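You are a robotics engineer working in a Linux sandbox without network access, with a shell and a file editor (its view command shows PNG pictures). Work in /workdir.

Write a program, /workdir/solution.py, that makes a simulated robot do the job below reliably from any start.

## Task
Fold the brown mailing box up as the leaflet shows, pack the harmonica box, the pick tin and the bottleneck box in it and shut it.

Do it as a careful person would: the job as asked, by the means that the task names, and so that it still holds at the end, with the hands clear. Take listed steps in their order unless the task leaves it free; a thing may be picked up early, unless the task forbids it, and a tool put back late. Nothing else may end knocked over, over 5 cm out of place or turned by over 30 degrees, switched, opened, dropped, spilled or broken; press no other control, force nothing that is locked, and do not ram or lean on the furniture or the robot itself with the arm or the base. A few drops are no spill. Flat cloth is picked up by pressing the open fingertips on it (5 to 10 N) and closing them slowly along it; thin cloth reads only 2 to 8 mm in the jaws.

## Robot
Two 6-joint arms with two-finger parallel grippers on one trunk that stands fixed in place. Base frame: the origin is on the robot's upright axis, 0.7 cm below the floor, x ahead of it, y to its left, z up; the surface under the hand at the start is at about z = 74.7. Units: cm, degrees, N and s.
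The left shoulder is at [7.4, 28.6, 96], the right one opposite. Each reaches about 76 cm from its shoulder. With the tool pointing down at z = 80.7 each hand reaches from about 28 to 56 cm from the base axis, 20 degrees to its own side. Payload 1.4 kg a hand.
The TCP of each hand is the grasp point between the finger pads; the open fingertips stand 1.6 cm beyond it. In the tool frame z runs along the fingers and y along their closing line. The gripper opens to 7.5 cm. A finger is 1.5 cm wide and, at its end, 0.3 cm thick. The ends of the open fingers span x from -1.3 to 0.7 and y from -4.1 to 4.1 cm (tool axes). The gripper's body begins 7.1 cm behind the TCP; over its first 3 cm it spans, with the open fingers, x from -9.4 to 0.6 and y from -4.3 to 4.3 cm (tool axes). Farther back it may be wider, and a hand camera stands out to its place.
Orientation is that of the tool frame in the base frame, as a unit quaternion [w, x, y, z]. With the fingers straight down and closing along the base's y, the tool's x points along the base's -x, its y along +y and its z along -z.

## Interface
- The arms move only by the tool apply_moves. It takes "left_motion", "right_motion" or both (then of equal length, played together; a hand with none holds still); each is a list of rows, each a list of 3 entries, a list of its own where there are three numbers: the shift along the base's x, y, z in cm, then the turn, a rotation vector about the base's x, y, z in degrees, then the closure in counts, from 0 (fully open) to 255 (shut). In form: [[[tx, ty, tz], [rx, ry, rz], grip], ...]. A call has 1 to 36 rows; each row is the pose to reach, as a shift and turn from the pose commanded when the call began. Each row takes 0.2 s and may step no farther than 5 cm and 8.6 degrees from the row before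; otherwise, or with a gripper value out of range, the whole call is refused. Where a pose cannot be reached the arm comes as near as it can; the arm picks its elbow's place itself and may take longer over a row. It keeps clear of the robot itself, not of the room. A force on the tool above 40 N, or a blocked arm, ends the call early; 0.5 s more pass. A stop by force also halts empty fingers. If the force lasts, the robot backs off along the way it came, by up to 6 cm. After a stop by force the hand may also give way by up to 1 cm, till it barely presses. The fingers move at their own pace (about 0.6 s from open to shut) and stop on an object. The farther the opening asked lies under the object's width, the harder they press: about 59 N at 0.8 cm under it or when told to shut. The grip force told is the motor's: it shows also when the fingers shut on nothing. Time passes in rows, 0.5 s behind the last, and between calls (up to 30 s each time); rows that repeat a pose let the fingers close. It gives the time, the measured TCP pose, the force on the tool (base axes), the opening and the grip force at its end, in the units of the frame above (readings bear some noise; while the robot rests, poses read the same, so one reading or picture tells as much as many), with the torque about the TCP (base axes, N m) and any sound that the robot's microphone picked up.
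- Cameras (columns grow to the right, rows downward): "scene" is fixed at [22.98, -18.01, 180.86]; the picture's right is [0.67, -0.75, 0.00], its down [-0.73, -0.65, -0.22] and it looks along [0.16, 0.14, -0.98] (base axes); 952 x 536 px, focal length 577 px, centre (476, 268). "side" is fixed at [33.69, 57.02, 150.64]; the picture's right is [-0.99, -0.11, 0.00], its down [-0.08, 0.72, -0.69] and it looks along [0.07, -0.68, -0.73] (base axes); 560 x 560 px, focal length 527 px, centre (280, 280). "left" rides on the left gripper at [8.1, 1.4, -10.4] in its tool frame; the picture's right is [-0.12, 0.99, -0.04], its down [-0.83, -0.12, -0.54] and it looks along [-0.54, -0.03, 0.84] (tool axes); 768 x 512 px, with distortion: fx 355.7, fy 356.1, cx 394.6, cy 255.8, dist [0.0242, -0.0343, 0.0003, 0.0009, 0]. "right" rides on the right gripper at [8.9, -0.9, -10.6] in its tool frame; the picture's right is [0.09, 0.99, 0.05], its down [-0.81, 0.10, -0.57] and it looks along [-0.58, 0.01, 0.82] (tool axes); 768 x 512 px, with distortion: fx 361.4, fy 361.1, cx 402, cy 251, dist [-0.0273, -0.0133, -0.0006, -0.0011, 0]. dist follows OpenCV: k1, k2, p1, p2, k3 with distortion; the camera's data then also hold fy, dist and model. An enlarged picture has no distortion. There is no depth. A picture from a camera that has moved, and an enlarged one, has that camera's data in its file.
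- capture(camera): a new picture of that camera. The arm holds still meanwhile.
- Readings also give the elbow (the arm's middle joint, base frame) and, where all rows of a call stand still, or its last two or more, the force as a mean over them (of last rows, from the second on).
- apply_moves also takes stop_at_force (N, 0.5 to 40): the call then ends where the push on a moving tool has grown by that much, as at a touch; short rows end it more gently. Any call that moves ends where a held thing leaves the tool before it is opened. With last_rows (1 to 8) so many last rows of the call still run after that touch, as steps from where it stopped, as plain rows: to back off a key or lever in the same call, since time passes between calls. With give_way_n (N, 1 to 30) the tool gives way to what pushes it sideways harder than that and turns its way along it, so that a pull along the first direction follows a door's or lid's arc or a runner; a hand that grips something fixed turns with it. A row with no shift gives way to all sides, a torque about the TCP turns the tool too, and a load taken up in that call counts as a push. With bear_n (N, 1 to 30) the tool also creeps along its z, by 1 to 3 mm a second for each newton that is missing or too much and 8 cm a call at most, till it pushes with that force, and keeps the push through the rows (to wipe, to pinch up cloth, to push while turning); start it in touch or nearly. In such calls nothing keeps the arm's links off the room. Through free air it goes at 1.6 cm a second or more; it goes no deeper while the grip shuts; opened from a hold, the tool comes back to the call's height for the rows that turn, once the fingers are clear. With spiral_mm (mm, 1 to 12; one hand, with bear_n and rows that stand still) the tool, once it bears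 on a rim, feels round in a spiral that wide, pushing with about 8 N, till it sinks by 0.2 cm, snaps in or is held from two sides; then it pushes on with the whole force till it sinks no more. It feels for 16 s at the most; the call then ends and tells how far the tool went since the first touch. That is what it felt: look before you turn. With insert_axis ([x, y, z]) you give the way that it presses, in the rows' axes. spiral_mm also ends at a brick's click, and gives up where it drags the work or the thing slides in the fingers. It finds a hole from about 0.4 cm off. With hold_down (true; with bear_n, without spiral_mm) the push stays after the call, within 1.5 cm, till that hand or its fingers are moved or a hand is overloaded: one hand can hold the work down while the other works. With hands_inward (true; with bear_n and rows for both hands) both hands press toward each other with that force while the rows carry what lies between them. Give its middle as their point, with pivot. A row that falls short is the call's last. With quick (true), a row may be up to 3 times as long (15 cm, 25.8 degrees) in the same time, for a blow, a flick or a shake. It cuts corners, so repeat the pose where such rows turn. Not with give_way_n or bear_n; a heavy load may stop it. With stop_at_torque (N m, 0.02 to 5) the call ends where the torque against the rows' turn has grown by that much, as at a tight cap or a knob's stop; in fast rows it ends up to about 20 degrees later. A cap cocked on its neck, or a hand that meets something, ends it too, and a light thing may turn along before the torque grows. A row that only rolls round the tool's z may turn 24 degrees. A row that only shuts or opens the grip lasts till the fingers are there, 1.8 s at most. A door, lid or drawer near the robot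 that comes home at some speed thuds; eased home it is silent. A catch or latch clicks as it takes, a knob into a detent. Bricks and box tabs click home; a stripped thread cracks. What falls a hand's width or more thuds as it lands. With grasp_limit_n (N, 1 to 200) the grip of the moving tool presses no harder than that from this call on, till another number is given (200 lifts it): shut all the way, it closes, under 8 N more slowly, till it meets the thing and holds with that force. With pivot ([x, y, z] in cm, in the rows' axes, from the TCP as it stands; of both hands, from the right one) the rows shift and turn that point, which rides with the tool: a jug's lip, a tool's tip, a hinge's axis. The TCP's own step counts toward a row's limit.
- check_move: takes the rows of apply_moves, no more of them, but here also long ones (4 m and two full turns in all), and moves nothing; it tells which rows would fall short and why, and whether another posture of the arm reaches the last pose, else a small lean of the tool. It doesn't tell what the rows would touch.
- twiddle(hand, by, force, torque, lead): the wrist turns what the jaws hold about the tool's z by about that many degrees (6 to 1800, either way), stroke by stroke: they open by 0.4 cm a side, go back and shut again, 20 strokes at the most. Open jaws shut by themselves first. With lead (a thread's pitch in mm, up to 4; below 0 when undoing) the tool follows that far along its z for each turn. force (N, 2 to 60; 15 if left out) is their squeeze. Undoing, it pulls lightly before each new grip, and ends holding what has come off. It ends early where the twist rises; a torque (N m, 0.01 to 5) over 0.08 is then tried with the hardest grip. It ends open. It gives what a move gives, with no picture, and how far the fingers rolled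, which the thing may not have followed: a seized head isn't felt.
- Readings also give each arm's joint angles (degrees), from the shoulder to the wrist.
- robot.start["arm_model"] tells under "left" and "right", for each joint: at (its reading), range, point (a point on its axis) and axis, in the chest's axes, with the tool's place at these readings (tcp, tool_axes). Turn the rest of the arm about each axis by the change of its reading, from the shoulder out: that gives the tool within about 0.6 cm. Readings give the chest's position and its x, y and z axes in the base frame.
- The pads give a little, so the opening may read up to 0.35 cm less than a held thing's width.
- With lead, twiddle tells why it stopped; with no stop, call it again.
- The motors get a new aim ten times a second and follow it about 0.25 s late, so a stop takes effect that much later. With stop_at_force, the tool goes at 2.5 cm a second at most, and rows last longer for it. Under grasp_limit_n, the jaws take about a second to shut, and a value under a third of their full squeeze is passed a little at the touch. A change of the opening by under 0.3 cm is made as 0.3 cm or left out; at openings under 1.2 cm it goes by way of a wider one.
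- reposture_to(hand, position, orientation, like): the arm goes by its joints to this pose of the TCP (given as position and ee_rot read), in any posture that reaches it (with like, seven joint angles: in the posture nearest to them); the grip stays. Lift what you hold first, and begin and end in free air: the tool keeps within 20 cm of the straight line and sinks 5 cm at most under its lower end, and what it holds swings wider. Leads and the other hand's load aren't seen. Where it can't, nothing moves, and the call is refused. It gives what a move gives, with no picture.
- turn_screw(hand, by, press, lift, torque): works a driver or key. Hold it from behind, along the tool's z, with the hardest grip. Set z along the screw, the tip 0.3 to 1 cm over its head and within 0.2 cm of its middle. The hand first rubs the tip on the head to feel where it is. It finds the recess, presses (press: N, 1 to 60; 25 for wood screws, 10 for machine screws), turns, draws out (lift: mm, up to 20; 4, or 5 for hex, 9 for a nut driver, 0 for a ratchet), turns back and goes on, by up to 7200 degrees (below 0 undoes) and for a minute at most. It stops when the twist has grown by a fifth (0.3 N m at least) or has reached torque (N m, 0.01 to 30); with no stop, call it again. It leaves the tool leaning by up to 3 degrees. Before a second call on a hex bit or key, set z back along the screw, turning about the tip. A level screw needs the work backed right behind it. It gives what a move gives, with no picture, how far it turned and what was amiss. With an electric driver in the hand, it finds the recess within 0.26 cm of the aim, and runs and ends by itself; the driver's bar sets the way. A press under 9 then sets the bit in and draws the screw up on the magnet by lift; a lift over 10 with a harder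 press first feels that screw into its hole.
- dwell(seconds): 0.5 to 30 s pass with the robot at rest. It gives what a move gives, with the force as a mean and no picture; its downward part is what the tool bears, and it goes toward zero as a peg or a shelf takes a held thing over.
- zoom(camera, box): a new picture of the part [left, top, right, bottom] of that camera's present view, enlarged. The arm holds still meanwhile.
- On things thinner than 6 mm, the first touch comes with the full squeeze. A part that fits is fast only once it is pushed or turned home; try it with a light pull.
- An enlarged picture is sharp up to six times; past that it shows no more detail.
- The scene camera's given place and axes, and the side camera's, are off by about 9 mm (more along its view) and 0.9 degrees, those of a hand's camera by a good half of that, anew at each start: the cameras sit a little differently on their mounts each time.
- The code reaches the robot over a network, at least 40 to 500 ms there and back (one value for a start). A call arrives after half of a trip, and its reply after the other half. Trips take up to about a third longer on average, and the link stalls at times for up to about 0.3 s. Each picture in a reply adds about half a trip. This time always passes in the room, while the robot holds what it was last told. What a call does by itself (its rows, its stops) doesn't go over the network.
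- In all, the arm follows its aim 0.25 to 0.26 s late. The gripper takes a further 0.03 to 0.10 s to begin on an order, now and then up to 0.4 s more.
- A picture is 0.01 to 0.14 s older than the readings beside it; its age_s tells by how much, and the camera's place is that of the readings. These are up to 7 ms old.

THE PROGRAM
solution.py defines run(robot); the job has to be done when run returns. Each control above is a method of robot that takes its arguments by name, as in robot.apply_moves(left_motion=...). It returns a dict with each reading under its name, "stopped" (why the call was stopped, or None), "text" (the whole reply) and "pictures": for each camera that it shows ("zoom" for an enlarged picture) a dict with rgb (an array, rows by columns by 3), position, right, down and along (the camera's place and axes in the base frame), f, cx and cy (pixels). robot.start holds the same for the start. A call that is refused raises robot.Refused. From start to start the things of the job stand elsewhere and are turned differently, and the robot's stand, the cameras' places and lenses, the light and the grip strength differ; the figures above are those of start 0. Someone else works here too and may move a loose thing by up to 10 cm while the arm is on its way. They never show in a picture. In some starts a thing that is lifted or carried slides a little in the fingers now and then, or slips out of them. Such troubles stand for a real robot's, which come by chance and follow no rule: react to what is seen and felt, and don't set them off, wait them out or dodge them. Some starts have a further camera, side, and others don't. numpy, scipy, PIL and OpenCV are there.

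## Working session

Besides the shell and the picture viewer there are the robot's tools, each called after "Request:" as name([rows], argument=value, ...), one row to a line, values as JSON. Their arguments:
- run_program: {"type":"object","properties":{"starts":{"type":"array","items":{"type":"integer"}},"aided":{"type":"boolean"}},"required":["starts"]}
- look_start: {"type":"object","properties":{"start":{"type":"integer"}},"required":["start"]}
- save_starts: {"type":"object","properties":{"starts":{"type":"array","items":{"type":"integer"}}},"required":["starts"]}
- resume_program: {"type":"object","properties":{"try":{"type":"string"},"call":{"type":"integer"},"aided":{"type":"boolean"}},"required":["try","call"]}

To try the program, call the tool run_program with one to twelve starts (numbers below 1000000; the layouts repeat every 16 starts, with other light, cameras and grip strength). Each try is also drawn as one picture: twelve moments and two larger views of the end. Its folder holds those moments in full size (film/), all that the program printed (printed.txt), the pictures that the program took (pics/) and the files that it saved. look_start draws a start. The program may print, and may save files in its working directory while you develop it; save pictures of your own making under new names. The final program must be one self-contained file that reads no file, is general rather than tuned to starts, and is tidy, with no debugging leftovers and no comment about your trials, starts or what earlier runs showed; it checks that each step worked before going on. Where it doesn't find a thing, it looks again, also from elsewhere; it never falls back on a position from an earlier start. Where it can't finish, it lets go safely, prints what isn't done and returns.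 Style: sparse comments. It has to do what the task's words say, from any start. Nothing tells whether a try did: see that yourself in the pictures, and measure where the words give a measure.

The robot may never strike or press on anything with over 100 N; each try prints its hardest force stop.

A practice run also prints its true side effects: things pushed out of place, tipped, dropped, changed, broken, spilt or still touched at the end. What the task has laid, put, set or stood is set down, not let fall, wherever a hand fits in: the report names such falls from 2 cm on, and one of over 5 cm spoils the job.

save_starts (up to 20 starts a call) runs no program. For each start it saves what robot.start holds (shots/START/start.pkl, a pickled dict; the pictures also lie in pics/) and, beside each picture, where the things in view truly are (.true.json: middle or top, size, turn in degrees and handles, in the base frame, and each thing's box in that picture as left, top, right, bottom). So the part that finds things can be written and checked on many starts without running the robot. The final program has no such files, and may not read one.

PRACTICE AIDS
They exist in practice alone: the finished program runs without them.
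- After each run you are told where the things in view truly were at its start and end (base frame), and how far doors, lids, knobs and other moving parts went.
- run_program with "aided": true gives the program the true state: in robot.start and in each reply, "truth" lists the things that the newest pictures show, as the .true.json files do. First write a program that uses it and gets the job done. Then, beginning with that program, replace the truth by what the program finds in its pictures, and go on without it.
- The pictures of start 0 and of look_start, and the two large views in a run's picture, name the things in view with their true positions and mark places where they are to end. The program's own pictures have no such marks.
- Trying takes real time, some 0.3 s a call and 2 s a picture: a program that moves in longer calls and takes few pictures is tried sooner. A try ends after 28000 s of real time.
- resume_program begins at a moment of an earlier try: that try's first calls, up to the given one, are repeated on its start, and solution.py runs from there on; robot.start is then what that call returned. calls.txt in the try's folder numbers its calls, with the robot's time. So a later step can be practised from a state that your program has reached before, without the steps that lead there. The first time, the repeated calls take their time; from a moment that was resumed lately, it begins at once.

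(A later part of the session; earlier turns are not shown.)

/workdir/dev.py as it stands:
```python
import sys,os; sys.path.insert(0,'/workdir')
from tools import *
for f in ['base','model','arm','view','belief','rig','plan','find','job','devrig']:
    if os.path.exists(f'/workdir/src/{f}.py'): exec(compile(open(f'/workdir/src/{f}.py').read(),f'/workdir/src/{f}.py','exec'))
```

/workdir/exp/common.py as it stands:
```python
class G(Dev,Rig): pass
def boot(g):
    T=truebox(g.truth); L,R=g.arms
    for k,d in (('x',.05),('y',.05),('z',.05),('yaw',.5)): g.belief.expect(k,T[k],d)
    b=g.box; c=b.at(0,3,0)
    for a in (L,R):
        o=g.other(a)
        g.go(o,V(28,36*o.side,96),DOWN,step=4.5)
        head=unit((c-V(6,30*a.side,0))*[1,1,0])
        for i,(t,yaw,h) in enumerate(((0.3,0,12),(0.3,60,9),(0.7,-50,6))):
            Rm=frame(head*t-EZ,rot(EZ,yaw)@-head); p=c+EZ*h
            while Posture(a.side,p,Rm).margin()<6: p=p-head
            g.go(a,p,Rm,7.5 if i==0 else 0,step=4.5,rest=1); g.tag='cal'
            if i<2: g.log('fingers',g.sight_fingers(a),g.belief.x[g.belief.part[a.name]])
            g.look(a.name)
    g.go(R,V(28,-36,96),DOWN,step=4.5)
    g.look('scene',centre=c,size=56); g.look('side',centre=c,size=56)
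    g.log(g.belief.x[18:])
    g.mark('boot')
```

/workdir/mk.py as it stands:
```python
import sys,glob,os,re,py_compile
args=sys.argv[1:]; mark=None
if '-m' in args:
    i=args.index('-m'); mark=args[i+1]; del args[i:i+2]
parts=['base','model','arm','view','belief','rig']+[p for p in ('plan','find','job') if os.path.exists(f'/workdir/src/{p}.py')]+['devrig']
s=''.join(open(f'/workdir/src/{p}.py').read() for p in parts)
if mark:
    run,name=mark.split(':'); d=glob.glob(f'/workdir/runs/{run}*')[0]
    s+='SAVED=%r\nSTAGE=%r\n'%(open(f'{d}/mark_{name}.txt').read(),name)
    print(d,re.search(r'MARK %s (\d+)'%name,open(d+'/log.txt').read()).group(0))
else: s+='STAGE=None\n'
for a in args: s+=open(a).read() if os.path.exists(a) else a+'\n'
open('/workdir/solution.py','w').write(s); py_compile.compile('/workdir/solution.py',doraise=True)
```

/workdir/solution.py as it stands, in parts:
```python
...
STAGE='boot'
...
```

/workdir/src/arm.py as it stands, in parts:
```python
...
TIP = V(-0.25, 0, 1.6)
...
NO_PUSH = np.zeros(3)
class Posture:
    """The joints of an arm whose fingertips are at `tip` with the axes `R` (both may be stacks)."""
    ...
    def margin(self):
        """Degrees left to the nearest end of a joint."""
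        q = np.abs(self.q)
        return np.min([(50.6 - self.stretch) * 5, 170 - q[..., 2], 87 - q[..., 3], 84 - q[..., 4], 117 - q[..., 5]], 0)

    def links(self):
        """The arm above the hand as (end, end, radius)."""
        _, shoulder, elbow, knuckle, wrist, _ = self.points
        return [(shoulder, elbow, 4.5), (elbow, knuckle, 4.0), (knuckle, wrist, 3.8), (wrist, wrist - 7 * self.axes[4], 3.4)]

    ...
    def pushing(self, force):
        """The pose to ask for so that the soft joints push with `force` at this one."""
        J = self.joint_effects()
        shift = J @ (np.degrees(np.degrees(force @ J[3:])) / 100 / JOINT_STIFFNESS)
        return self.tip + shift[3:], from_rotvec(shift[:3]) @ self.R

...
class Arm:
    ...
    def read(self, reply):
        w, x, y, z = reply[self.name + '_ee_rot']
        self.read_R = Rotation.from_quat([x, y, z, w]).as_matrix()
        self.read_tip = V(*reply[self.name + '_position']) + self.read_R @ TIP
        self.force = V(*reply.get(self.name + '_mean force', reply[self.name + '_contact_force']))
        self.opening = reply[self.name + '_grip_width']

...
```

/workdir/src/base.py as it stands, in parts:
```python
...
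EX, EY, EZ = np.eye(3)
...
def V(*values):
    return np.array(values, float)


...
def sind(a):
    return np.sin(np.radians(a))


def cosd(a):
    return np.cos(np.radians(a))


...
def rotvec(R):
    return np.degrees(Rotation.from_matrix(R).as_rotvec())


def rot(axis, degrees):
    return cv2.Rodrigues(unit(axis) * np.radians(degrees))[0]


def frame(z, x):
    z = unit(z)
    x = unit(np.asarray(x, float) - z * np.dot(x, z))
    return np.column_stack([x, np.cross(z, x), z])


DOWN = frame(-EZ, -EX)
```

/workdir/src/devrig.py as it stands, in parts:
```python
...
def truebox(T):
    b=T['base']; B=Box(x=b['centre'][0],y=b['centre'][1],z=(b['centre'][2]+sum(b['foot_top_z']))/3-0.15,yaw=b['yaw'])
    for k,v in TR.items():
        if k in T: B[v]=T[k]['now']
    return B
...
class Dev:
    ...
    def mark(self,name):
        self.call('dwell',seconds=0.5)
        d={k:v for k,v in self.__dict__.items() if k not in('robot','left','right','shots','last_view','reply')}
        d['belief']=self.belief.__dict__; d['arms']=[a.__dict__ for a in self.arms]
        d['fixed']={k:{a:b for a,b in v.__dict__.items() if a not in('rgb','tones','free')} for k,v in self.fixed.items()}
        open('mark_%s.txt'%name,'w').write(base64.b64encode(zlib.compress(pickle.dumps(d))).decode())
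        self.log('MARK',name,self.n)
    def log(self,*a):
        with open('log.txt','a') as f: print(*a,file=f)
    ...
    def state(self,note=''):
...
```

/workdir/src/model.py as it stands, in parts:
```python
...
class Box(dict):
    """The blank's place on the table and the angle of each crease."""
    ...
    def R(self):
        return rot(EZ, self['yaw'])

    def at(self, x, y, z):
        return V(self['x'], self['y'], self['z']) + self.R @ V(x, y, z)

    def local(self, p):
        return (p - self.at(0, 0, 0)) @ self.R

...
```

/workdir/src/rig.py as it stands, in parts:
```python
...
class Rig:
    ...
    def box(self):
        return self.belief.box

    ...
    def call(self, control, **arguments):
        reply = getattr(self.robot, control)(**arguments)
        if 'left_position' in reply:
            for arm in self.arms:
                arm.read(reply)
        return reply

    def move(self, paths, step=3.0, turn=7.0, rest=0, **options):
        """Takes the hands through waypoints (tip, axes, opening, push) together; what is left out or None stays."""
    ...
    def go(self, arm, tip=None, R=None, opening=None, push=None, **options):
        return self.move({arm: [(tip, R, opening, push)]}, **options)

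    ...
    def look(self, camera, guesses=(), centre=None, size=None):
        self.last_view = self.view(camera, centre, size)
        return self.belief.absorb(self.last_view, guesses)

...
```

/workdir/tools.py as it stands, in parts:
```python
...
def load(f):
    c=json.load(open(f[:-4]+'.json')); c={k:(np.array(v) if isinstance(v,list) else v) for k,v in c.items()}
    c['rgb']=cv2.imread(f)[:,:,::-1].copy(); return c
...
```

```bash
cd /workdir && cat > exp/e7.py <<'E'
def spun(side,tip,R,a):
    root=V(6,30*side,96); Q=rot(EZ,a*side); return root+Q@(tip-root),Q@R
def cloud(side,tip,R):
    p=Posture(side,tip,R); S=[np.r_[q,r] for a,b,r in p.links() for q in np.linspace(a,b,5)]
    S+=[np.r_[tip+R@V(*c[:3]),c[3]] for c in ((0,0,-1,1),(-2,0,-5,3),(-4,0,-10,5),(8.5,0,-12,2))]
    return np.array(S)
def gap(A,B): return (np.linalg.norm(A[:,None,:3]-B[None,:,:3],axis=2)-A[:,None,3]-B[None,:,3]).min()
def run(robot):
    g=G(robot); L,R=g.arms
    rng=np.random.default_rng(int(abs(L.read_tip[0])*1000))
    op=rng.choice([0,7.5])
    g.move({a:[(V(36,30*a.side,92),DOWN,op)] for a in g.arms},rest=3)
    def row(a,tip,Rm): return [(tip-Rm@TIP-a.sent[0]+a.sent[1]@TIP).tolist(),rotvec(Rm@a.sent[1].T).tolist(),0 if op else 255]
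    D=[]; t0=time.time()
    while len(D)<450:
        c=V(rng.uniform(25,48),rng.uniform(-12,12),rng.uniform(76,86)); T={}
        for a in g.arms:
            while True:
                z=V(rng.normal()*0.5+0.1,-a.side*rng.uniform(-0.2,1.6),-1); x=rng.normal(size=3)*[1,1,0.3]
                T[a]=(c+rng.normal(size=3)*[6,3,2],frame(z,x))
                if Posture(a.side,*T[a]).margin()>8: break
        angs=np.arange(30,-10,-0.5)
        gs=np.array([gap(*[cloud(a.side,*spun(a.side,*T[a],k)) for a in g.arms]) for k in angs])
        if gs[0]<11 or gs.min()>-2: continue
        i=np.argmax(gs<9); angs=np.r_[angs[i]+20,angs[i]+10,angs[i]+4,angs[i]-0.4*np.arange(30)]
        try: r=robot.check_move(**{a.name+'_motion':[row(a,*spun(a.side,*T[a],k)) for k in angs] for a in g.arms})
        except robot.Refused as e: g.log('refused',e); D.append(None); continue
        D.append(dict(T=[T[a] for a in g.arms],angs=angs,op=op,text=r['text'],cam=[a.camera for a in g.arms]))
        if len(D)<4: g.log(r)
        if len(D)%10==0: pickle.dump(D,open('cm.pkl','wb'))
        if time.time()-t0>500: break
E
python3 mk.py exp/common.py exp/e7.py
```

```text
(no output)
```

Request:
run_program(starts=[4,1,2])

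```text
start 4: the program ran to its end; ended at 175 s after 451 calls; force stops 0; side effects: none; picture: runs/018_start4/film.png
truly, at the start (base frame, cm): brown mailing box middle [43.3, 5.6, 73.6], turned -5.0 degrees; harmonica box middle [54.2, -22.6, 75.6], turned -37.0 degrees; brown mailing box inside top [43.3, 5.8, 73.8], turned -5.0 degrees; pick tin middle [53.0, -32.1, 75.4], turned 121.0 degrees; bottleneck box middle [48.2, -37.4, 75.8], turned 154.0 degrees; brown mailing box left side middle [32.1, 6.5, 73.6], turned to 0.0 degrees (shut 90.0, open 0.0); brown mailing box left front ear middle [31.1, -5.2, 73.6], turned to -0.0 degrees (shut 90.0, open 0.0); brown mailing box front wall middle [42.3, -6.1, 73.6], turned to -0.0 degrees (shut 90.0, open 0.0); brown mailing box left back ear middle [33.1, 18.2, 73.6], turned to 0.0 degrees (shut 90.0, open 0.0); brown mailing box wall top middle [42.1, -8.9, 73.6], turned to -0.0 degrees (shut 90.0, open 0.0); brown mailing box inner wall middle [41.8, -11.8, 73.6], turned to -0.0 degrees (shut 90.0, open 0.0); brown mailing box back wall middle [44.2, 17.3, 73.6], turned to -0.0 degrees (shut 90.0, open 0.0); brown mailing box right side middle [54.4, 4.7, 73.6], turned to 0.0 degrees (shut 90.0, open 0.0); brown mailing box right front ear middle [53.5, -7.0, 73.6], turned to -0.0 degrees (shut 90.0, open 0.0); brown mailing box left lid wing middle [35.0, 29.6, 73.6], turned to 0.0 degrees (shut 90.0, open 0.0); order board middle [53.0, -30.1, 73.9], turned -13.0 degrees
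truly, at the end (base frame, cm): brown mailing box middle [43.3, 5.6, 73.6], turned -5.0 degrees; harmonica box middle [54.2, -22.6, 75.6], turned -37.0 degrees; brown mailing box inside top [43.3, 5.8, 73.8], turned -5.0 degrees; pick tin middle [53.0, -32.1, 75.4], turned 121.0 degrees; bottleneck box middle [48.2, -37.4, 75.8], turned 154.0 degrees; brown mailing box left lid wing middle [35.0, 29.6, 73.6], turned to 0.0 degrees (shut 90.0, open 0.0); brown mailing box lid middle [45.1, 28.5, 73.6], turned to 0.0 degrees (shut 90.0, open 0.0); brown mailing box left back ear middle [33.1, 18.2, 73.6], turned to 0.0 degrees (shut 90.0, open 0.0); brown mailing box lid flap middle [46.0, 39.2, 73.6], turned to 0.0 degrees (shut 90.0, open 0.0); brown mailing box back wall middle [44.2, 17.3, 73.6], turned to -0.0 degrees (shut 90.0, open 0.0); order board middle [53.0, -30.1, 73.9], turned -13.0 degrees; brown mailing box inner wall middle [41.8, -11.8, 73.6], turned to -0.0 degrees (shut 90.0, open 0.0); brown mailing box right lid wing middle [55.3, 28.0, 73.6], turned to 0.0 degrees (shut 90.0, open 0.0); brown mailing box wall top middle [42.1, -8.9, 73.6], turned to -0.0 degrees (shut 90.0, open 0.0); teal band t-shirt middle [25.5, -53.4, 76.6], its own corners (two of the hem, then the upper outer ends) [[17.6, -53.0, 73.6], [24.9, -52.9, 73.6], [29.4, -63.7, 73.6], [20.9, -45.1, 73.6]], the middle of its top edge [33.6, -56.5, 74.0], 20% lying open; brown mailing box left side middle [32.1, 6.5, 73.6], turned to 0.0 degrees (shut 90.0, open 0.0)
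truly, parts that move: brown mailing box left side turns from 90 (shut) to 0 (open) degrees: 0 at the start, 0 to 0 on the way, 0 at the end; brown mailing box left front ear turns from 90 (shut) to 0 (open) degrees: -0 at the start, -0 to -0 on the way, -0 at the end; brown mailing box front wall turns from 90 (shut) to 0 (open) degrees: -0 at the start, -0 to -0 on the way, -0 at the end; brown mailing box left back ear turns from 90 (shut) to 0 (open) degrees: 0 at the start, 0 to 0 on the way, 0 at the end; brown mailing box wall top turns from 90 (shut) to 0 (open) degrees: -0 at the start, -0 to -0 on the way, -0 at the end; brown mailing box inner wall turns from 90 (shut) to 0 (open) degrees: -0 at the start, -0 to -0 on the way, -0 at the end; brown mailing box back wall turns from 90 (shut) to 0 (open) degrees: -0 at the start, -0 to -0 on the way, -0 at the end; brown mailing box right side turns from 90 (shut) to 0 (open) degrees: 0 at the start, 0 to 0 on the way, 0 at the end

start 1: the program ran to its end; ended at 77 s after 451 calls; force stops 0; side effects: none; picture: runs/018_start1/film.png
truly, at the start (base frame, cm): brown mailing box middle [27.0, 15.4, 73.3], turned 173.0 degrees; harmonica box middle [60.0, 7.0, 75.3], turned 164.0 degrees; brown mailing box inside top [27.0, 15.2, 73.5], turned 173.0 degrees; pick tin middle [57.8, -3.5, 75.2], turned -91.0 degrees; bottleneck box middle [52.2, -9.3, 75.6], turned 9.0 degrees; teal band t-shirt middle [32.1, -49.1, 76.3], its own corners (two of the hem, then the upper outer ends) [[24.3, -50.4, 73.3], [31.4, -48.8, 73.3], [38.2, -58.3, 73.3], [25.8, -42.1, 73.3]], the middle of its top edge [40.7, -50.3, 73.7], 20% lying open; brown mailing box left front ear middle [39.6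, 25.6, 73.3], turned to -0.0 degrees (shut 90.0, open 0.0); brown mailing box front wall middle [28.5, 27.0, 73.3], turned to -0.0 degrees (shut 90.0, open 0.0); brown mailing box wall top middle [28.9, 29.9, 73.3], turned to -0.0 degrees (shut 90.0, open 0.0); brown mailing box left side middle [38.2, 13.9, 73.3], turned to 0.0 degrees (shut 90.0, open 0.0); brown mailing box inner wall middle [29.3, 32.7, 73.3], turned to 0.0 degrees (shut 90.0, open 0.0); brown mailing box right front ear middle [17.4, 28.4, 73.3], turned to -0.0 degrees (shut 90.0, open 0.0); folded teal t-shirt middle [59.8, -53.5, 76.1]; folded teal t-shirt middle [59.2, -52.8, 74.1]; brown mailing box left back ear middle [36.7, 2.4, 73.3], turned to 0.0 degrees (shut 90.0, open 0.0); brown mailing box right side middle [15.9, 16.8, 73.3], turned to 0.0 degrees (shut 90.0, open 0.0)
truly, at the end (base frame, cm): brown mailing box middle [27.0, 15.4, 73.3], turned 173.0 degrees; harmonica box middle [60.0, 7.0, 75.3], turned 164.0 degrees; brown mailing box inside top [27.0, 15.2, 73.5], turned 173.0 degrees; pick tin middle [57.8, -3.5, 75.2], turned -91.0 degrees; bottleneck box middle [52.2, -9.3, 75.6], turned 9.0 degrees; brown mailing box left front ear middle [39.6, 25.6, 73.3], turned to -0.0 degrees (shut 90.0, open 0.0); brown mailing box wall top middle [28.9, 29.9, 73.3], turned to -0.0 degrees (shut 90.0, open 0.0); brown mailing box inner wall middle [29.3, 32.7, 73.3], turned to 0.0 degrees (shut 90.0, open 0.0); brown mailing box front wall middle [28.5, 27.0, 73.3], turned to -0.0 degrees (shut 90.0, open 0.0); teal band t-shirt middle [32.1, -49.1, 76.3], its own corners (two of the hem, then the upper outer ends) [[24.3, -50.4, 73.3], [31.4, -48.8, 73.3], [38.2, -58.3, 73.3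], [25.8, -42.1, 73.3]], the middle of its top edge [40.7, -50.3, 73.7], 20% lying open; brown mailing box left side middle [38.2, 13.9, 73.3], turned to 0.0 degrees (shut 90.0, open 0.0); brown mailing box lid flap middle [22.8, -18.0, 73.3], turned to 0.0 degrees (shut 90.0, open 0.0); brown mailing box right front ear middle [17.4, 28.4, 73.3], turned to -0.0 degrees (shut 90.0, open 0.0); brown mailing box left lid wing middle [34.2, -9.0, 73.3], turned to 0.0 degrees (shut 90.0, open 0.0); brown mailing box right side middle [15.9, 16.8, 73.3], turned to 0.0 degrees (shut 90.0, open 0.0); brown mailing box lid middle [24.1, -7.4, 73.3], turned to 0.0 degrees (shut 90.0, open 0.0)
truly, parts that move: brown mailing box left front ear turns from 90 (shut) to 0 (open) degrees: -0 at the start, -0 to -0 on the way, -0 at the end; brown mailing box front wall turns from 90 (shut) to 0 (open) degrees: -0 at the start, -0 to -0 on the way, -0 at the end; brown mailing box wall top turns from 90 (shut) to 0 (open) degrees: -0 at the start, -0 to -0 on the way, -0 at the end; brown mailing box left side turns from 90 (shut) to 0 (open) degrees: 0 at the start, 0 to 0 on the way, 0 at the end; brown mailing box inner wall turns from 90 (shut) to 0 (open) degrees: 0 at the start, 0 to 0 on the way, 0 at the end; brown mailing box right front ear turns from 90 (shut) to 0 (open) degrees: -0 at the start, -0 to -0 on the way, -0 at the end; brown mailing box left back ear turns from 90 (shut) to 0 (open) degrees: 0 at the start, 0 to 0 on the way, 0 at the end; brown mailing box right side turns from 90 (shut) to 0 (open) degrees: 0 at the start, 0 to 0 on the way, 0 at the end

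start 2: the program ran to its end; ended at 152 s after 451 calls; force stops 0; side effects: none; picture: runs/018_start2/film.png
truly, at the start (base frame, cm): brown mailing box middle [32.9, 20.6, 74.8], turned -165.0 degrees; harmonica box middle [59.7, 8.8, 76.8], turned 21.0 degrees; brown mailing box inside top [33.0, 20.4, 74.9], turned -165.0 degrees; pick tin middle [63.7, 0.7, 76.5], turned 126.0 degrees; bottleneck box middle [61.3, -7.8, 77.0], turned -57.0 degrees; brown mailing box front wall middle [30.0, 31.9, 74.8], turned to -0.0 degrees (shut 90.0, open 0.0); brown mailing box left side middle [43.8, 23.4, 74.8], turned to 0.0 degrees (shut 90.0, open 0.0); brown mailing box right lid wing middle [29.0, -4.5, 74.8], turned to 0.0 degrees (shut 90.0, open 0.0); brown mailing box right side middle [22.1, 17.8, 74.8], turned to 0.0 degrees (shut 90.0, open 0.0); brown mailing box back wall middle [35.9, 9.3, 74.8], turned to -0.0 degrees (shut 90.0, open 0.0); brown mailing box wall top middle [29.2, 34.7, 74.8], turned to -0.0 degrees (shut 90.0, open 0.0); brown mailing box left front ear middle [40.8, 34.8, 74.8], turned to -0.0 degrees (shut 90.0, open 0.0); brown mailing box right front ear middle [19.1, 29.1, 74.8], turned to -0.0 degrees (shut 90.0, open 0.0); brown mailing box inner wall middle [28.5, 37.5, 74.8], turned to 0.0 degrees (shut 90.0, open 0.0); brown mailing box left back ear middle [46.7, 12.1, 74.8], turned to 0.0 degrees (shut 90.0, open 0.0); brown mailing box lid middle [38.7, -1.6, 74.8], turned to 0.0 degrees (shut 90.0, open 0.0)
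truly, at the end (base frame, cm): brown mailing box middle [32.9, 20.6, 74.8], turned -165.0 degrees; harmonica box middle [59.7, 8.8, 76.8], turned 21.0 degrees; brown mailing box inside top [33.0, 20.4, 74.9], turned -165.0 degrees; pick tin middle [63.7, 0.7, 76.5], turned 126.0 degrees; bottleneck box middle [61.3, -7.8, 77.0], turned -57.0 degrees; teal band t-shirt middle [38.9, -41.6, 77.8], its own corners (two of the hem, then the upper outer ends) [[31.1, -43.0, 74.8], [38.1, -41.3, 74.8], [44.9, -50.8, 74.7], [32.5, -34.6, 74.7]], the middle of its top edge [47.4, -42.8, 75.1], 20% lying open; brown mailing box front wall middle [30.0, 31.9, 74.8], turned to -0.0 degrees (shut 90.0, open 0.0); brown mailing box left front ear middle [40.8, 34.8, 74.8], turned to -0.0 degrees (shut 90.0, open 0.0); brown mailing box wall top middle [29.2, 34.7, 74.8], turned to -0.0 degrees (shut 90.0, open 0.0); brown mailing box left side middle [43.8, 23.4, 74.8], turned to 0.0 degrees (shut 90.0, open 0.0); brown mailing box inner wall middle [28.5, 37.5, 74.8], turned to 0.0 degrees (shut 90.0, open 0.0); brown mailing box right front ear middle [19.1, 29.1, 74.8], turned to -0.0 degrees (shut 90.0, open 0.0); brown mailing box right side middle [22.1, 17.8, 74.8], turned to 0.0 degrees (shut 90.0, open 0.0); brown mailing box lid flap middle [41.5, -12.0, 74.8], turned to 0.0 degrees (shut 90.0, open 0.0); brown mailing box back wall middle [35.9, 9.3, 74.8], turned to -0.0 degrees (shut 90.0, open 0.0); brown mailing box left back ear middle [46.7, 12.1, 74.8], turned to 0.0 degrees (shut 90.0, open 0.0)
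truly, parts that move: brown mailing box front wall turns from 90 (shut) to 0 (open) degrees: -0 at the start, -0 to -0 on the way, -0 at the end; brown mailing box left side turns from 90 (shut) to 0 (open) degrees: 0 at the start, 0 to 0 on the way, 0 at the end; brown mailing box right lid wing turns from 90 (shut) to 0 (open) degrees: 0 at the start, 0 to 0 on the way, 0 at the end; brown mailing box right side turns from 90 (shut) to 0 (open) degrees: 0 at the start, 0 to 0 on the way, 0 at the end; brown mailing box back wall turns from 90 (shut) to 0 (open) degrees: -0 at the start, -0 to -0 on the way, -0 at the end; brown mailing box wall top turns from 90 (shut) to 0 (open) degrees: -0 at the start, -0 to -0 on the way, -0 at the end; brown mailing box left front ear turns from 90 (shut) to 0 (open) degrees: -0 at the start, -0 to -0 on the way, -0 at the end; brown mailing box right front ear turns from 90 (shut) to 0 (open) degrees: -0 at the start, -0 to -0 on the way, -0 at the end
```

```bash
cd /workdir && ./lg | cut -c1-900 | head
```

```text
runs/018_start4
{'stopped': None, 'text': 'every row is in reach', 'every row is in reach': '', 'pictures': {}}
{'stopped': None, 'text': 'every row is in reach', 'every row is in reach': '', 'pictures': {}}
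{'stopped': None, 'text': 'every row is in reach', 'every row is in reach': '', 'pictures': {}}
```

```bash
cd /workdir && python3 -c "
import pickle,glob,collections,re
C=collections.Counter()
for f in glob.glob('runs/018*/cm.pkl'):
    for d in pickle.load(open(f,'rb')):
        C[re.sub(r'[\d.]+','#',d['text'])[:260] if d else None]+=1
for k,v in C.most_common(8): print(v,k)
"
```

```text
1177 every row is in reach
52 left hand would fall short: row # (row #: the arm would meet the other arm; short by # cm and # degrees; another posture of the arm reaches the last pose)
38 right hand would fall short: row # (row #: the arm would meet the other arm; short by # cm and # degrees; another posture of the arm reaches the last pose)
7 left hand would fall short: row #, # (row #: the arm would meet the other arm; short by # cm and # degrees; another posture of the arm reaches the last pose)
6 left hand would fall short: row #, #, # (row #: the arm would meet the other arm; short by # cm and # degrees; another posture of the arm reaches the last pose)
5 left hand would fall short: row #, #, #, #, # (row #: the arm would meet the other arm; short by # cm and # degrees; another posture of the arm reaches the last pose)
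4 right hand would fall short: row #, #, #, #, # (row #: the arm would meet the other arm; short by # cm and # degrees; another posture of the arm reaches the last pose)
4 right hand would fall short: row #, #, # (row #: the arm would meet the other arm; short by # cm and # degrees; another posture of the arm reaches the last pose)
```

```bash
cd /workdir && python3 - <<'E'
s=open('exp/e7.py').read()
s=s[:s.index('def run')]+'''def run(robot):
    g=G(robot); L,R=g.arms
    rng=np.random.default_rng(5)
    def row(a,tip,Rm): return [(tip-Rm@TIP-a.sent[0]+a.sent[1]@TIP).tolist(),rotvec(Rm@a.sent[1].T).tolist(),0 if op else 255]
    def pose(a,c,spread):
        while True:
            z=V(rng.normal()*0.5+0.1,-a.side*rng.uniform(-0.2,1.6),-1); x=rng.normal(size=3)*[1,1,0.3]
            T=(c+rng.normal(size=3)*spread,frame(z,x))
            if Posture(a.side,*T).margin()>8: return T
    D=[]; t0=time.time()
    for op in (0,7.5):
      g.move({a:[(V(25,48*a.side,92),DOWN,op)] for a in g.arms},rest=3)
      for it in range(36 if op==0 else 20):
        c=V(rng.uniform(27,46),rng.uniform(-8,14),rng.uniform(81,85))
        T=pose(L,c,0.5)
        g.go(L,V(36,10,88),rot(EZ,-33)@DOWN,step=4,turn=7)
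        if not g.go(L,*T,rest=1): continue
        A=cloud(1,L.read_tip,L.read_R); k=0
        for _ in range(200):
            T=pose(R,c,V(8,3,2))
            angs=np.arange(55,-20,-1.)
            gs=np.array([gap(A,cloud(-1,*spun(-1,*T,k))) for k in angs])
            if gs[0]<11 or gs.min()>-2: continue
            i=np.argmax(gs<10); angs=np.r_[angs[i]+30,angs[i]+20,angs[i]+10,angs[i]+4,angs[i]-0.7*np.arange(32)]
            try: r=robot.check_move(right_motion=[row(R,*spun(-1,*T,k)) for k in angs])
            except robot.Refused as e: g.log('refused',e); continue
            D.append(dict(L=(L.read_tip,L.read_R),Ls=L.sent,T=T,angs=angs,op=op,text=r['text'],cam=[a.camera for a in g.arms])); k+=1
            if k>=20: break
        pickle.dump(D,open('cm.pkl','wb'))
'''
open('exp/e7.py','w').write(s)
E
python3 mk.py exp/common.py exp/e7.py
```

```text
(no output)
```

Request:
run_program(starts=[4], aided=true)

```text
start 4: the program ran to its end; ended at 737 s after 1214 calls; force stops 0; side effects: none; picture: runs/019_start4/film.png
truly, at the start (base frame, cm): brown mailing box middle [43.3, 5.6, 73.6], turned -5.0 degrees; harmonica box middle [54.2, -22.6, 75.6], turned -37.0 degrees; brown mailing box inside top [43.3, 5.8, 73.8], turned -5.0 degrees; pick tin middle [53.0, -32.1, 75.4], turned 121.0 degrees; bottleneck box middle [48.2, -37.4, 75.8], turned 154.0 degrees; brown mailing box left side middle [32.1, 6.5, 73.6], turned to 0.0 degrees (shut 90.0, open 0.0); brown mailing box left front ear middle [31.1, -5.2, 73.6], turned to -0.0 degrees (shut 90.0, open 0.0); brown mailing box front wall middle [42.3, -6.1, 73.6], turned to -0.0 degrees (shut 90.0, open 0.0); brown mailing box left back ear middle [33.1, 18.2,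 73.6], turned to 0.0 degrees (shut 90.0, open 0.0); brown mailing box wall top middle [42.1, -8.9, 73.6], turned to -0.0 degrees (shut 90.0, open 0.0); brown mailing box inner wall middle [41.8, -11.8, 73.6], turned to -0.0 degrees (shut 90.0, open 0.0); brown mailing box back wall middle [44.2, 17.3, 73.6], turned to -0.0 degrees (shut 90.0, open 0.0); brown mailing box right side middle [54.4, 4.7, 73.6], turned to 0.0 degrees (shut 90.0, open 0.0); brown mailing box right front ear middle [53.5, -7.0, 73.6], turned to -0.0 degrees (shut 90.0, open 0.0); brown mailing box left lid wing middle [35.0, 29.6, 73.6], turned to 0.0 degrees (shut 90.0, open 0.0); order board middle [53.0, -30.1, 73.9], turned -13.0 degrees
truly, at the end (base frame, cm): brown mailing box middle [43.3, 5.6, 73.6], turned -5.0 degrees; harmonica box middle [54.2, -22.6, 75.6], turned -37.0 degrees; brown mailing box inside top [43.3, 5.8, 73.8], turned -5.0 degrees; pick tin middle [53.0, -32.1, 75.4], turned 121.0 degrees; bottleneck box middle [48.2, -37.4, 75.8], turned 154.0 degrees; brown mailing box left front ear middle [31.1, -5.2, 73.6], turned to -0.0 degrees (shut 90.0, open 0.0); brown mailing box left side middle [32.1, 6.5, 73.6], turned to 0.0 degrees (shut 90.0, open 0.0); brown mailing box front wall middle [42.3, -6.1, 73.6], turned to -0.0 degrees (shut 90.0, open 0.0); brown mailing box wall top middle [42.1, -8.9, 73.6], turned to -0.0 degrees (shut 90.0, open 0.0); teal band t-shirt middle [25.5, -53.4, 76.6], its own corners (two of the hem, then the upper outer ends) [[17.6, -53.0, 73.6], [24.9, -52.9, 73.6], [29.4, -63.7, 73.6], [20.9, -45.1, 73.6]], the middle of its top edge [33.6, -56.5, 74.0], 20% lying open; brown mailing box inner wall middle [41.8, -11.8, 73.6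], turned to -0.0 degrees (shut 90.0, open 0.0); brown mailing box left back ear middle [33.1, 18.2, 73.6], turned to 0.0 degrees (shut 90.0, open 0.0); brown mailing box back wall middle [44.2, 17.3, 73.6], turned to -0.0 degrees (shut 90.0, open 0.0); brown mailing box right front ear middle [53.5, -7.0, 73.6], turned to -0.0 degrees (shut 90.0, open 0.0); brown mailing box right side middle [54.4, 4.7, 73.6], turned to 0.0 degrees (shut 90.0, open 0.0); brown mailing box right back ear middle [55.4, 16.3, 73.6], turned to 0.0 degrees (shut 90.0, open 0.0)
truly, parts that move: brown mailing box left side turns from 90 (shut) to 0 (open) degrees: 0 at the start, 0 to 0 on the way, 0 at the end; brown mailing box left front ear turns from 90 (shut) to 0 (open) degrees: -0 at the start, -0 to -0 on the way, -0 at the end; brown mailing box front wall turns from 90 (shut) to 0 (open) degrees: -0 at the start, -0 to -0 on the way, -0 at the end; brown mailing box left back ear turns from 90 (shut) to 0 (open) degrees: 0 at the start, 0 to 0 on the way, 0 at the end; brown mailing box wall top turns from 90 (shut) to 0 (open) degrees: -0 at the start, -0 to -0 on the way, -0 at the end; brown mailing box inner wall turns from 90 (shut) to 0 (open) degrees: -0 at the start, -0 to -0 on the way, -0 at the end; brown mailing box back wall turns from 90 (shut) to 0 (open) degrees: -0 at the start, -0 to -0 on the way, -0 at the end; brown mailing box right side turns from 90 (shut) to 0 (open) degrees: 0 at the start, 0 to 0 on the way, 0 at the end
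```

```bash
cd /workdir && ./lg | cut -c1-200 | head -5; python3 -c "
import pickle,glob,collections,re
C=collections.Counter()
for f in glob.glob('runs/019*/cm.pkl'):
    for d in pickle.load(open(f,'rb')):
        C[re.sub(r'(#, )+','',re.sub(r'[\d.]+','#',d['text']))[:260] if d else None]+=1
for k,v in C.most_common(8): print(v,k)
print(d['text'])
"
```

```text
runs/019_start4
   !! [102] None ["left hand out of reach, approached as far as the arm can: row 11 (row 11: the arm would meet the robot's body; short by 1.3 cm and 6.0 degrees)"]
656 every row is in reach
218 right hand would fall short: row # (row #: the arm would meet the other arm; short by # cm and # degrees; no clear posture reaches the last pose from here; it does with the tool turned by [#] degrees about the base axes)
96 right hand would fall short: row # (row #: the arm would meet the other arm; short by # cm and # degrees; no clear posture reaches the last pose from here; it does with the tool turned by [-#] degrees about the base axes)
73 right hand would fall short: row # (row #: the arm would meet the other arm; short by # cm and # degrees; no clear posture reaches the last pose from here; it does with the tool turned by [--#] degrees about the base axes)
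32 right hand would fall short: row # (row #: the arm would meet the other arm; short by # cm and # degrees; no clear posture reaches the last pose from here)
15 right hand would fall short: row # (row #: the arm would meet the other arm; short by # cm and # degrees; no clear posture reaches the last pose from here; it does with the tool turned by [---#] degrees about the base axes)
6 right hand would fall short: row # (row #: the arm would meet the other arm; short by # cm and # degrees; another posture of the arm reaches the last pose)
2 right hand would fall short: row # (row #: the arm would meet the robot's body; short by # cm and # degrees; no clear posture reaches the last pose from here; it does with the tool turned by [--#] degrees about the base axes)
every row is in reach
```

```bash
cd /workdir && cat > tmp/cm.py <<'E'
from dev import *
exec(open('exp/e7.py').read().split('def run')[0])
D=pickle.load(open('runs/019_start4/cm.pkl','rb'))
names=['ua']*5+['fa']*5+['kn']*5+['mo']*5+['tip','fin','body','cam']
import collections
S=collections.defaultdict(list); Q=collections.defaultdict(list)
for d in D:
    m=re.search(r'short: row (\d+)',d['text']); A=cloud(1,*d['L'])
    if 'body' in d['text']: continue
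    k=int(m.group(1))-1 if m else -1
    B=cloud(-1,*spun(-1,*d['T'],d['angs'][k]))
    G=np.linalg.norm(A[:,None,:3]-B[None,:,:3],axis=2)-A[:,None,3]-B[None,:,3]
    i,j=np.unravel_index(G.argmin(),G.shape)
    (S if m else Q)[tuple(sorted((names[i],names[j])))].append(G.min())
for k in sorted(set(S)|set(Q),key=lambda k:-len(S[k])): print(k,len(S[k]),np.percentile(S[k] or [0],[0,10,50,90,100]),len(Q[k]),np.percentile(Q[k] or [0],[0,10,50,90,100]))
print([d['text'][:200] for d in D if 'short' in d['text']][:5])
E
./py tmp/cm.py
```

```text
('body', 'body') 178 [-7.1  -5.45 -3.09 -0.78  1.1 ] 126 [-6.38 -4.84 -2.4   0.05  2.21]
('body', 'fin') 68 [-7.44 -5.42 -3.68 -0.37  2.53] 110 [-6.4  -5.15 -2.77 -0.16  1.53]
('mo', 'mo') 45 [-1.84 -1.24 -0.45  0.21  1.48] 1 [0.31 0.31 0.31 0.31 0.31]
('body', 'cam') 35 [-5.23 -4.34 -2.51 -1.33  1.82] 176 [-6.51 -4.31 -1.48  0.89  3.51]
('kn', 'mo') 28 [-1.59 -1.52 -0.29  0.4   0.85] 1 [-0.11 -0.11 -0.11 -0.11 -0.11]
('body', 'mo') 24 [-0.91 -0.41  0.22  1.51  2.74] 0 [0. 0. 0. 0. 0.]
('fa', 'mo') 15 [-1.47 -1.22 -0.07  0.83  1.2 ] 4 [-0.92 -0.45  1.    1.87  2.1 ]
('fin', 'fin') 13 [-5.43 -4.2  -2.39 -2.04 -0.77] 128 [-5.85 -4.29 -2.38 -0.56  0.63]
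('cam', 'mo') 13 [-2.38 -2.03 -1.42  0.42  0.88] 3 [0.04 0.05 0.06 1.43 1.77]
('cam', 'kn') 8 [-2.2  -1.79 -1.25 -0.81 -0.64] 3 [-0.75 -0.6   0.    0.2   0.25]
('body', 'tip') 4 [-5.07 -4.94 -3.9  -3.2  -3.19] 27 [-4.8  -3.8  -2.2   1.64  4.13]
('cam', 'fin') 3 [-1.   -0.84 -0.17 -0.02  0.02] 15 [-4.36 -2.    0.36  3.03  3.62]
('fin', 'tip') 2 [-3.29 -3.09 -2.32 -1.55 -1.36] 49 [-3.28 -2.82 -1.75  1.08  2.8 ]
('body', 'kn') 2 [-0.08 -0.05  0.04  0.13  0.15] 0 [0. 0. 0. 0. 0.]
('cam', 'tip') 2 [-1.32 -1.27 -1.09 -0.9  -0.85] 0 [0. 0. 0. 0. 0.]
('tip', 'tip') 1 [34.29 34.29 34.29 34.29 34.29] 7 [-1.12 -0.74  0.    1.57  2.5 ]
('cam', 'cam') 0 [0. 0. 0. 0. 0.] 6 [-2.17 -1.78  0.75  1.83  2.55]
['right hand would fall short: row 35, 36 (row 35: the arm would meet the other arm; short by 0.6 cm and 1.0 degrees; no clear posture reaches the last pose from here; it does with the tool turned by [1', 'right hand would fall short: row 25, 26, 27, 28, 29, 30, 31, 32, 33, 34, 35, 36 (row 25: the arm would meet the other arm; short by 0.8 cm and 1.0 degrees; another posture of the arm reaches the last ', 'right hand would fall short: row 36 (row 36: the arm would meet the other arm; short by 0.7 cm and 1.0 degrees; no clear posture reaches the last pose from here; it does with the tool turned by [13.0,', 'right hand would fall short: row 27, 28, 29, 30, 31, 32, 33, 34, 35, 36 (row 27: the arm would meet the other arm; short by 0.6 cm and 1.0 degrees; no clear posture reaches the last pose from here; it', 'right hand would fall short: row 27, 28, 29, 30, 31, 32, 33, 34, 35, 36 (row 27: the arm would meet the other arm; short by 0.5 cm and 1.0 degrees; no clear posture reaches the last pose from here; it']
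```

```bash
cd /workdir && cat > tmp/a.py <<'E'
from dev import *
exec(open('exp/e7.py').read().split('def run')[0])
b=Box(x=43.3,y=5.6,z=73.5,yaw=-5); P=b.at;O=lambda z,x: b.R@frame(z,x); F=lambda *a: b.R@V(*a)
res=[]
for y in (-6,0,6):
 B=[]
 for tilt in (0.15,0.5):
  RR=O(V(tilt,0.0,-1),V(0,-1,0)); off=RR[:,1]*np.sign(RR[2,1])*3.7
  for a in (0,30,60):
    B.append(cloud(-1,*Posture(-1,P(-8.65-5*cosd(a),y,0.1+5*sind(a))+off,RR).pushing(F(9*cosd(a)+3*sind(a),0,-9*sind(a)+3*cosd(a)))))
 B=np.vstack(B)
 for X in (5,8):
  for zx in (-0.5,-0.2,0,0.3,0.6):
   for zy in (-0.3,-0.6,-0.9,-1.2):
    for cx in (V(-1,0,0),V(0,1,0),V(0,-1,0),V(1,0,0)):
     RL=O(V(zx,zy,-1),cx); s=Posture(1,P(X,y,0.3),RL).pushing(F(-1,0,-15))
     m=min(Posture(1,*s).margin(),Posture(1,P(X,y,0.3),RL).margin())
     if m>3: res.append((gap(cloud(1,*s),B),m,y,X,zx,zy,cx))
for r in sorted(res,key=lambda r:-r[0])[:60:4]: print(r)
E
./py tmp/a.py
```

```text
(np.float64(1.9284174497887183), np.float64(5.665702474135884), -6, 8, 0, -1.2, array([ 0., -1.,  0.]))
(np.float64(1.178482360468728), np.float64(7.91607368971647), -6, 8, 0.3, -1.2, array([ 0., -1.,  0.]))
(np.float64(0.7648938987128981), np.float64(10.994716509030283), -6, 8, 0.6, -1.2, array([ 0., -1.,  0.]))
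(np.float64(0.22967314053823218), np.float64(16.63556738911636), 0, 8, 0, -1.2, array([ 0., -1.,  0.]))
(np.float64(0.10275475564994574), np.float64(32.77098462173331), -6, 8, 0.3, -1.2, array([-1.,  0.,  0.]))
(np.float64(-0.05637710381195893), np.float64(48.55861543989676), -6, 5, 0.6, -1.2, array([-1.,  0.,  0.]))
(np.float64(-0.25424674706409656), np.float64(47.82187971572917), -6, 8, 0.6, -1.2, array([-1.,  0.,  0.]))
(np.float64(-0.4743232674596016), np.float64(3.2630059468315764), -6, 8, 0, -0.9, array([-1.,  0.,  0.]))
(np.float64(-0.7696823836349727), np.float64(15.450571981975429), 0, 5, -0.2, -0.9, array([ 0., -1.,  0.]))
(np.float64(-1.0340884623747235), np.float64(15.935383172556627), 0, 5, 0.3, -0.9, array([ 0., -1.,  0.]))
(np.float64(-1.1629203980654625), np.float64(32.54136297691922), -6, 8, 0.3, -0.9, array([-1.,  0.,  0.]))
(np.float64(-1.374352485910674), np.float64(8.84462363389975), 0, 8, 0, -1.2, array([-1.,  0.,  0.]))
(np.float64(-1.428359125553166), np.float64(24.009196316359294), 0, 5, 0, -1.2, array([-1.,  0.,  0.]))
(np.float64(-1.4630330189473715), np.float64(7.462714640435607), -6, 8, 0.3, -0.6, array([ 0., -1.,  0.]))
(np.float64(-1.6065896858483906), np.float64(8.74502971559987), -6, 8, 0.6, -0.6, array([ 0., -1.,  0.]))
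```

```bash
cd /workdir && cat >> exp/common.py <<'E'
def cloud(side,tip,R):
    p=Posture(side,tip,R); S=[np.r_[q,r] for a,b,r in p.links() for q in np.linspace(a,b,5)]
    S+=[np.r_[tip+R@V(*c[:3]),c[3]] for c in ((0,0,-1,1),(-2,0,-5,3),(-4,0,-10,5),(8.5,0,-12,2))]
    return np.array(S)
def gap(A,B): return (np.linalg.norm(A[:,None,:3]-B[None,:,:3],axis=2)-A[:,None,3]-B[None,:,3]).min()
def holder_R(a,p,push,others,most=0.8):
    B=np.vstack([cloud(-a.side,*o) for o in others]); rng=np.random.default_rng(0); best=(-99,)
    for _ in range(600):
        z=V(*rng.uniform(-most,most,2),-1)
        if np.hypot(*z[:2])>most: continue
        Rm=frame(z,rng.normal(size=3)*[1,1,0]); s=Posture(a.side,p,Rm).pushing(push)
        m=min(Posture(a.side,*s).margin(),Posture(a.side,p,Rm).margin(),Posture(a.side,p+8*EZ,Rm).margin())
        sc=min(m/3,gap(cloud(a.side,*s),B),gap(cloud(a.side,p,Rm),B),6)-np.hypot(*z[:2])
        if sc>best[0]: best=(sc,Rm)
    return best[1]
E
cat > exp/e5.py <<'E'
def run(robot):
    g=G(robot); A,H=g.arms
    if STAGE is None: boot(g)
    b=g.box; P=lambda *a:g.box.at(*a); O=lambda z,x: b.R@frame(z,x); F=lambda *a: g.box.R@V(*a)
    OR=lambda t: O(V(-t,0,-1),V(0,1,0))
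    RH=holder_R(H,P(-3,0,0.3),F(1,0,-16),[(P(8,0,3),OR(0.15)),(P(11,0,0),OR(0.15))])
    g.log(Posture(1,P(11,0,1),OR(0.3)).q)
    assert g.move({H:[(P(-3,0,10),RH,0),(P(-3,0,1.5),),(P(-3,0,0.3),),(None,None,None,F(1,0,-16))],A:[(P(17,0,8),OR(0.3),3),(P(15,0,3),)]},rest=1)
    y=g.box.local(H.tip)[1]
    for tilt,push,top in ((0.5,7,25),(0.3,7,25),(0.15,7,25),(0.15,9,40),(0.3,9,40),(0.15,9,60),(0.3,9,60)):
        g.tag='tilt %.2f push %d'%(tilt,push)
        if truebox(g.truth)['side+']>3: break
        RR=OR(tilt); off=RR[:,1]*np.sign(RR[2,1])*3.7
        assert g.go(A,P(15.5,y,2)+off,RR,7.4)
        g.look(A.name)
        g.go(A,P(15,y,0.1)+off,push=F(0,0,-1.5),rest=2)
        g.go(A,P(13.6,y,0.1)+off,push=F(-1,0,-2),rest=2)
        g.go(A,push=F(-push,0,-1),rest=2); g.state('push')
        g.move({A:[(P(8.65+5*cosd(a),y,0.1+5*sind(a))+off,None,None,F(-push*cosd(a)-3*sind(a),0,-push*sind(a)+3*cosd(a))) for a in np.linspace(10,top,top//12)]})
        g.state('a %d'%top)
        for i in range(2): g.call('dwell',seconds=1); g.state('dwell')
        g.go(A,A.tip+F(2,0,1),push=NO_PUSH,rest=2); g.state('rel')
    g.call('dwell',seconds=10); g.state('rel10')
    g.mark('one')
E
python3 mk.py exp/common.py exp/e5.py
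```

```text
(no output)
```

Request:
run_program(starts=[14], aided=true)

```text
start 14: the program ran to its end; ended at 135 s after 92 calls; force stops 0; side effects: wj box is still touched; picture: runs/020_start14/film.png
truly, at the start (base frame, cm): brown mailing box middle [41.0, 12.0, 74.0], turned 137.0 degrees; harmonica box middle [60.7, -0.9, 76.1], turned 42.0 degrees; brown mailing box inside top [40.9, 11.9, 74.2], turned 137.0 degrees; pick tin middle [64.0, -6.7, 75.9], turned -154.0 degrees; bottleneck box middle [70.3, -10.8, 76.3], turned -91.0 degrees; brown mailing box right side middle [32.9, 19.7, 74.0], turned to 0.0 degrees (shut 90.0, open 0.0); brown mailing box right front ear middle [41.0, 28.3, 74.0], turned to -0.0 degrees (shut 90.0, open 0.0); brown mailing box right back ear middle [24.9, 11.3, 74.0], turned to 0.0 degrees (shut 90.0, open 0.0); brown mailing box front wall middle [49.1, 20.6, 74.0], turned to -0.0 degrees (shut 90.0, open 0.0); brown mailing box back wall middle [33.0, 3.5, 74.0], turned to -0.0 degrees (shut 90.0, open 0.0); brown mailing box wall top middle [51.1, 22.7, 74.0], turned to -0.0 degrees (shut 90.0, open 0.0); brown mailing box inner wall middle [53.0, 24.7, 74.0], turned to 0.0 degrees (shut 90.0, open 0.0); brown mailing box left side middle [49.2, 4.3, 74.0], turned to -0.0 degrees (shut 90.0, open 0.0); teal band t-shirt middle [43.1, -50.0, 77.0], its own corners (two of the hem, then the upper outer ends) [[35.3, -51.2, 74.0], [42.4, -49.7, 74.0], [49.0, -59.3, 74.0], [37.0, -42.8, 74.0]], the middle of its top edge [51.7, -51.4, 74.4], 20% lying open; brown mailing box left front ear middle [57.2, 12.9, 74.0], turned to -0.0 degrees (shut 90.0, open 0.0); brown mailing box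 left back ear middle [41.1, -4.1, 74.0], turned to 0.0 degrees (shut 90.0, open 0.0)
truly, at the end (base frame, cm): brown mailing box middle [41.1, 12.2, 74.0], turned 137.0 degrees; harmonica box middle [60.7, -0.9, 76.1], turned 42.0 degrees; brown mailing box inside top [41.0, 12.0, 74.2], turned 137.0 degrees; pick tin middle [64.0, -6.7, 75.9], turned -154.0 degrees; bottleneck box middle [70.3, -10.8, 76.3], turned -91.0 degrees; brown mailing box left side middle [49.3, 4.4, 74.0], turned to 0.0 degrees (shut 90.0, open 0.0); brown mailing box right side middle [33.0, 19.9, 74.0], turned to 0.1 degrees (shut 90.0, open 0.0); brown mailing box back wall middle [33.1, 3.7, 74.0], turned to 0.0 degrees (shut 90.0, open 0.0); brown mailing box left back ear middle [41.2, -4.0, 74.0], turned to 0.0 degrees (shut 90.0, open 0.0); brown mailing box front wall middle [49.2, 20.7, 74.0], turned to 0.0 degrees (shut 90.0, open 0.0); brown mailing box right front ear middle [41.1, 28.4, 74.0], turned to 0.0 degrees (shut 90.0, open 0.0); brown mailing box left front ear middle [57.3, 13.0, 74.0], turned to 0.0 degrees (shut 90.0, open 0.0); brown mailing box right back ear middle [25.0, 11.4, 74.0], turned to 0.0 degrees (shut 90.0, open 0.0); brown mailing box wall top middle [51.2, 22.8, 74.0], turned to -0.0 degrees (shut 90.0, open 0.0); brown mailing box inner wall middle [53.2, 24.8, 74.0], turned to -0.0 degrees (shut 90.0, open 0.0); brown mailing box lid middle [25.4, -4.5, 74.0], turned to -0.0 degrees (shut 90.0, open 0.0)
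truly, parts that move: brown mailing box right side turns from 90 (shut) to 0 (open) degrees: 0 at the start, 0 to 10.1 on the way, 0.1 at the end; brown mailing box right front ear turns from 90 (shut) to 0 (open) degrees: -0 at the start, -0 to -0 on the way, 0 at the end; brown mailing box right back ear turns from 90 (shut) to 0 (open) degrees: 0 at the start, 0 to 0 on the way, 0 at the end; brown mailing box front wall turns from 90 (shut) to 0 (open) degrees: -0 at the start, -0 to -0 on the way, 0 at the end; brown mailing box back wall turns from 90 (shut) to 0 (open) degrees: -0 at the start, -0 to -0 on the way, 0 at the end; brown mailing box wall top turns from 90 (shut) to 0 (open) degrees: -0 at the start, -0 to -0 on the way, -0 at the end; brown mailing box inner wall turns from 90 (shut) to 0 (open) degrees: 0 at the start, 0 to 0 on the way, -0 at the end; brown mailing box left side turns from 90 (shut) to 0 (open) degrees: -0 at the start, -0 to -0 on the way, 0 at the end
```

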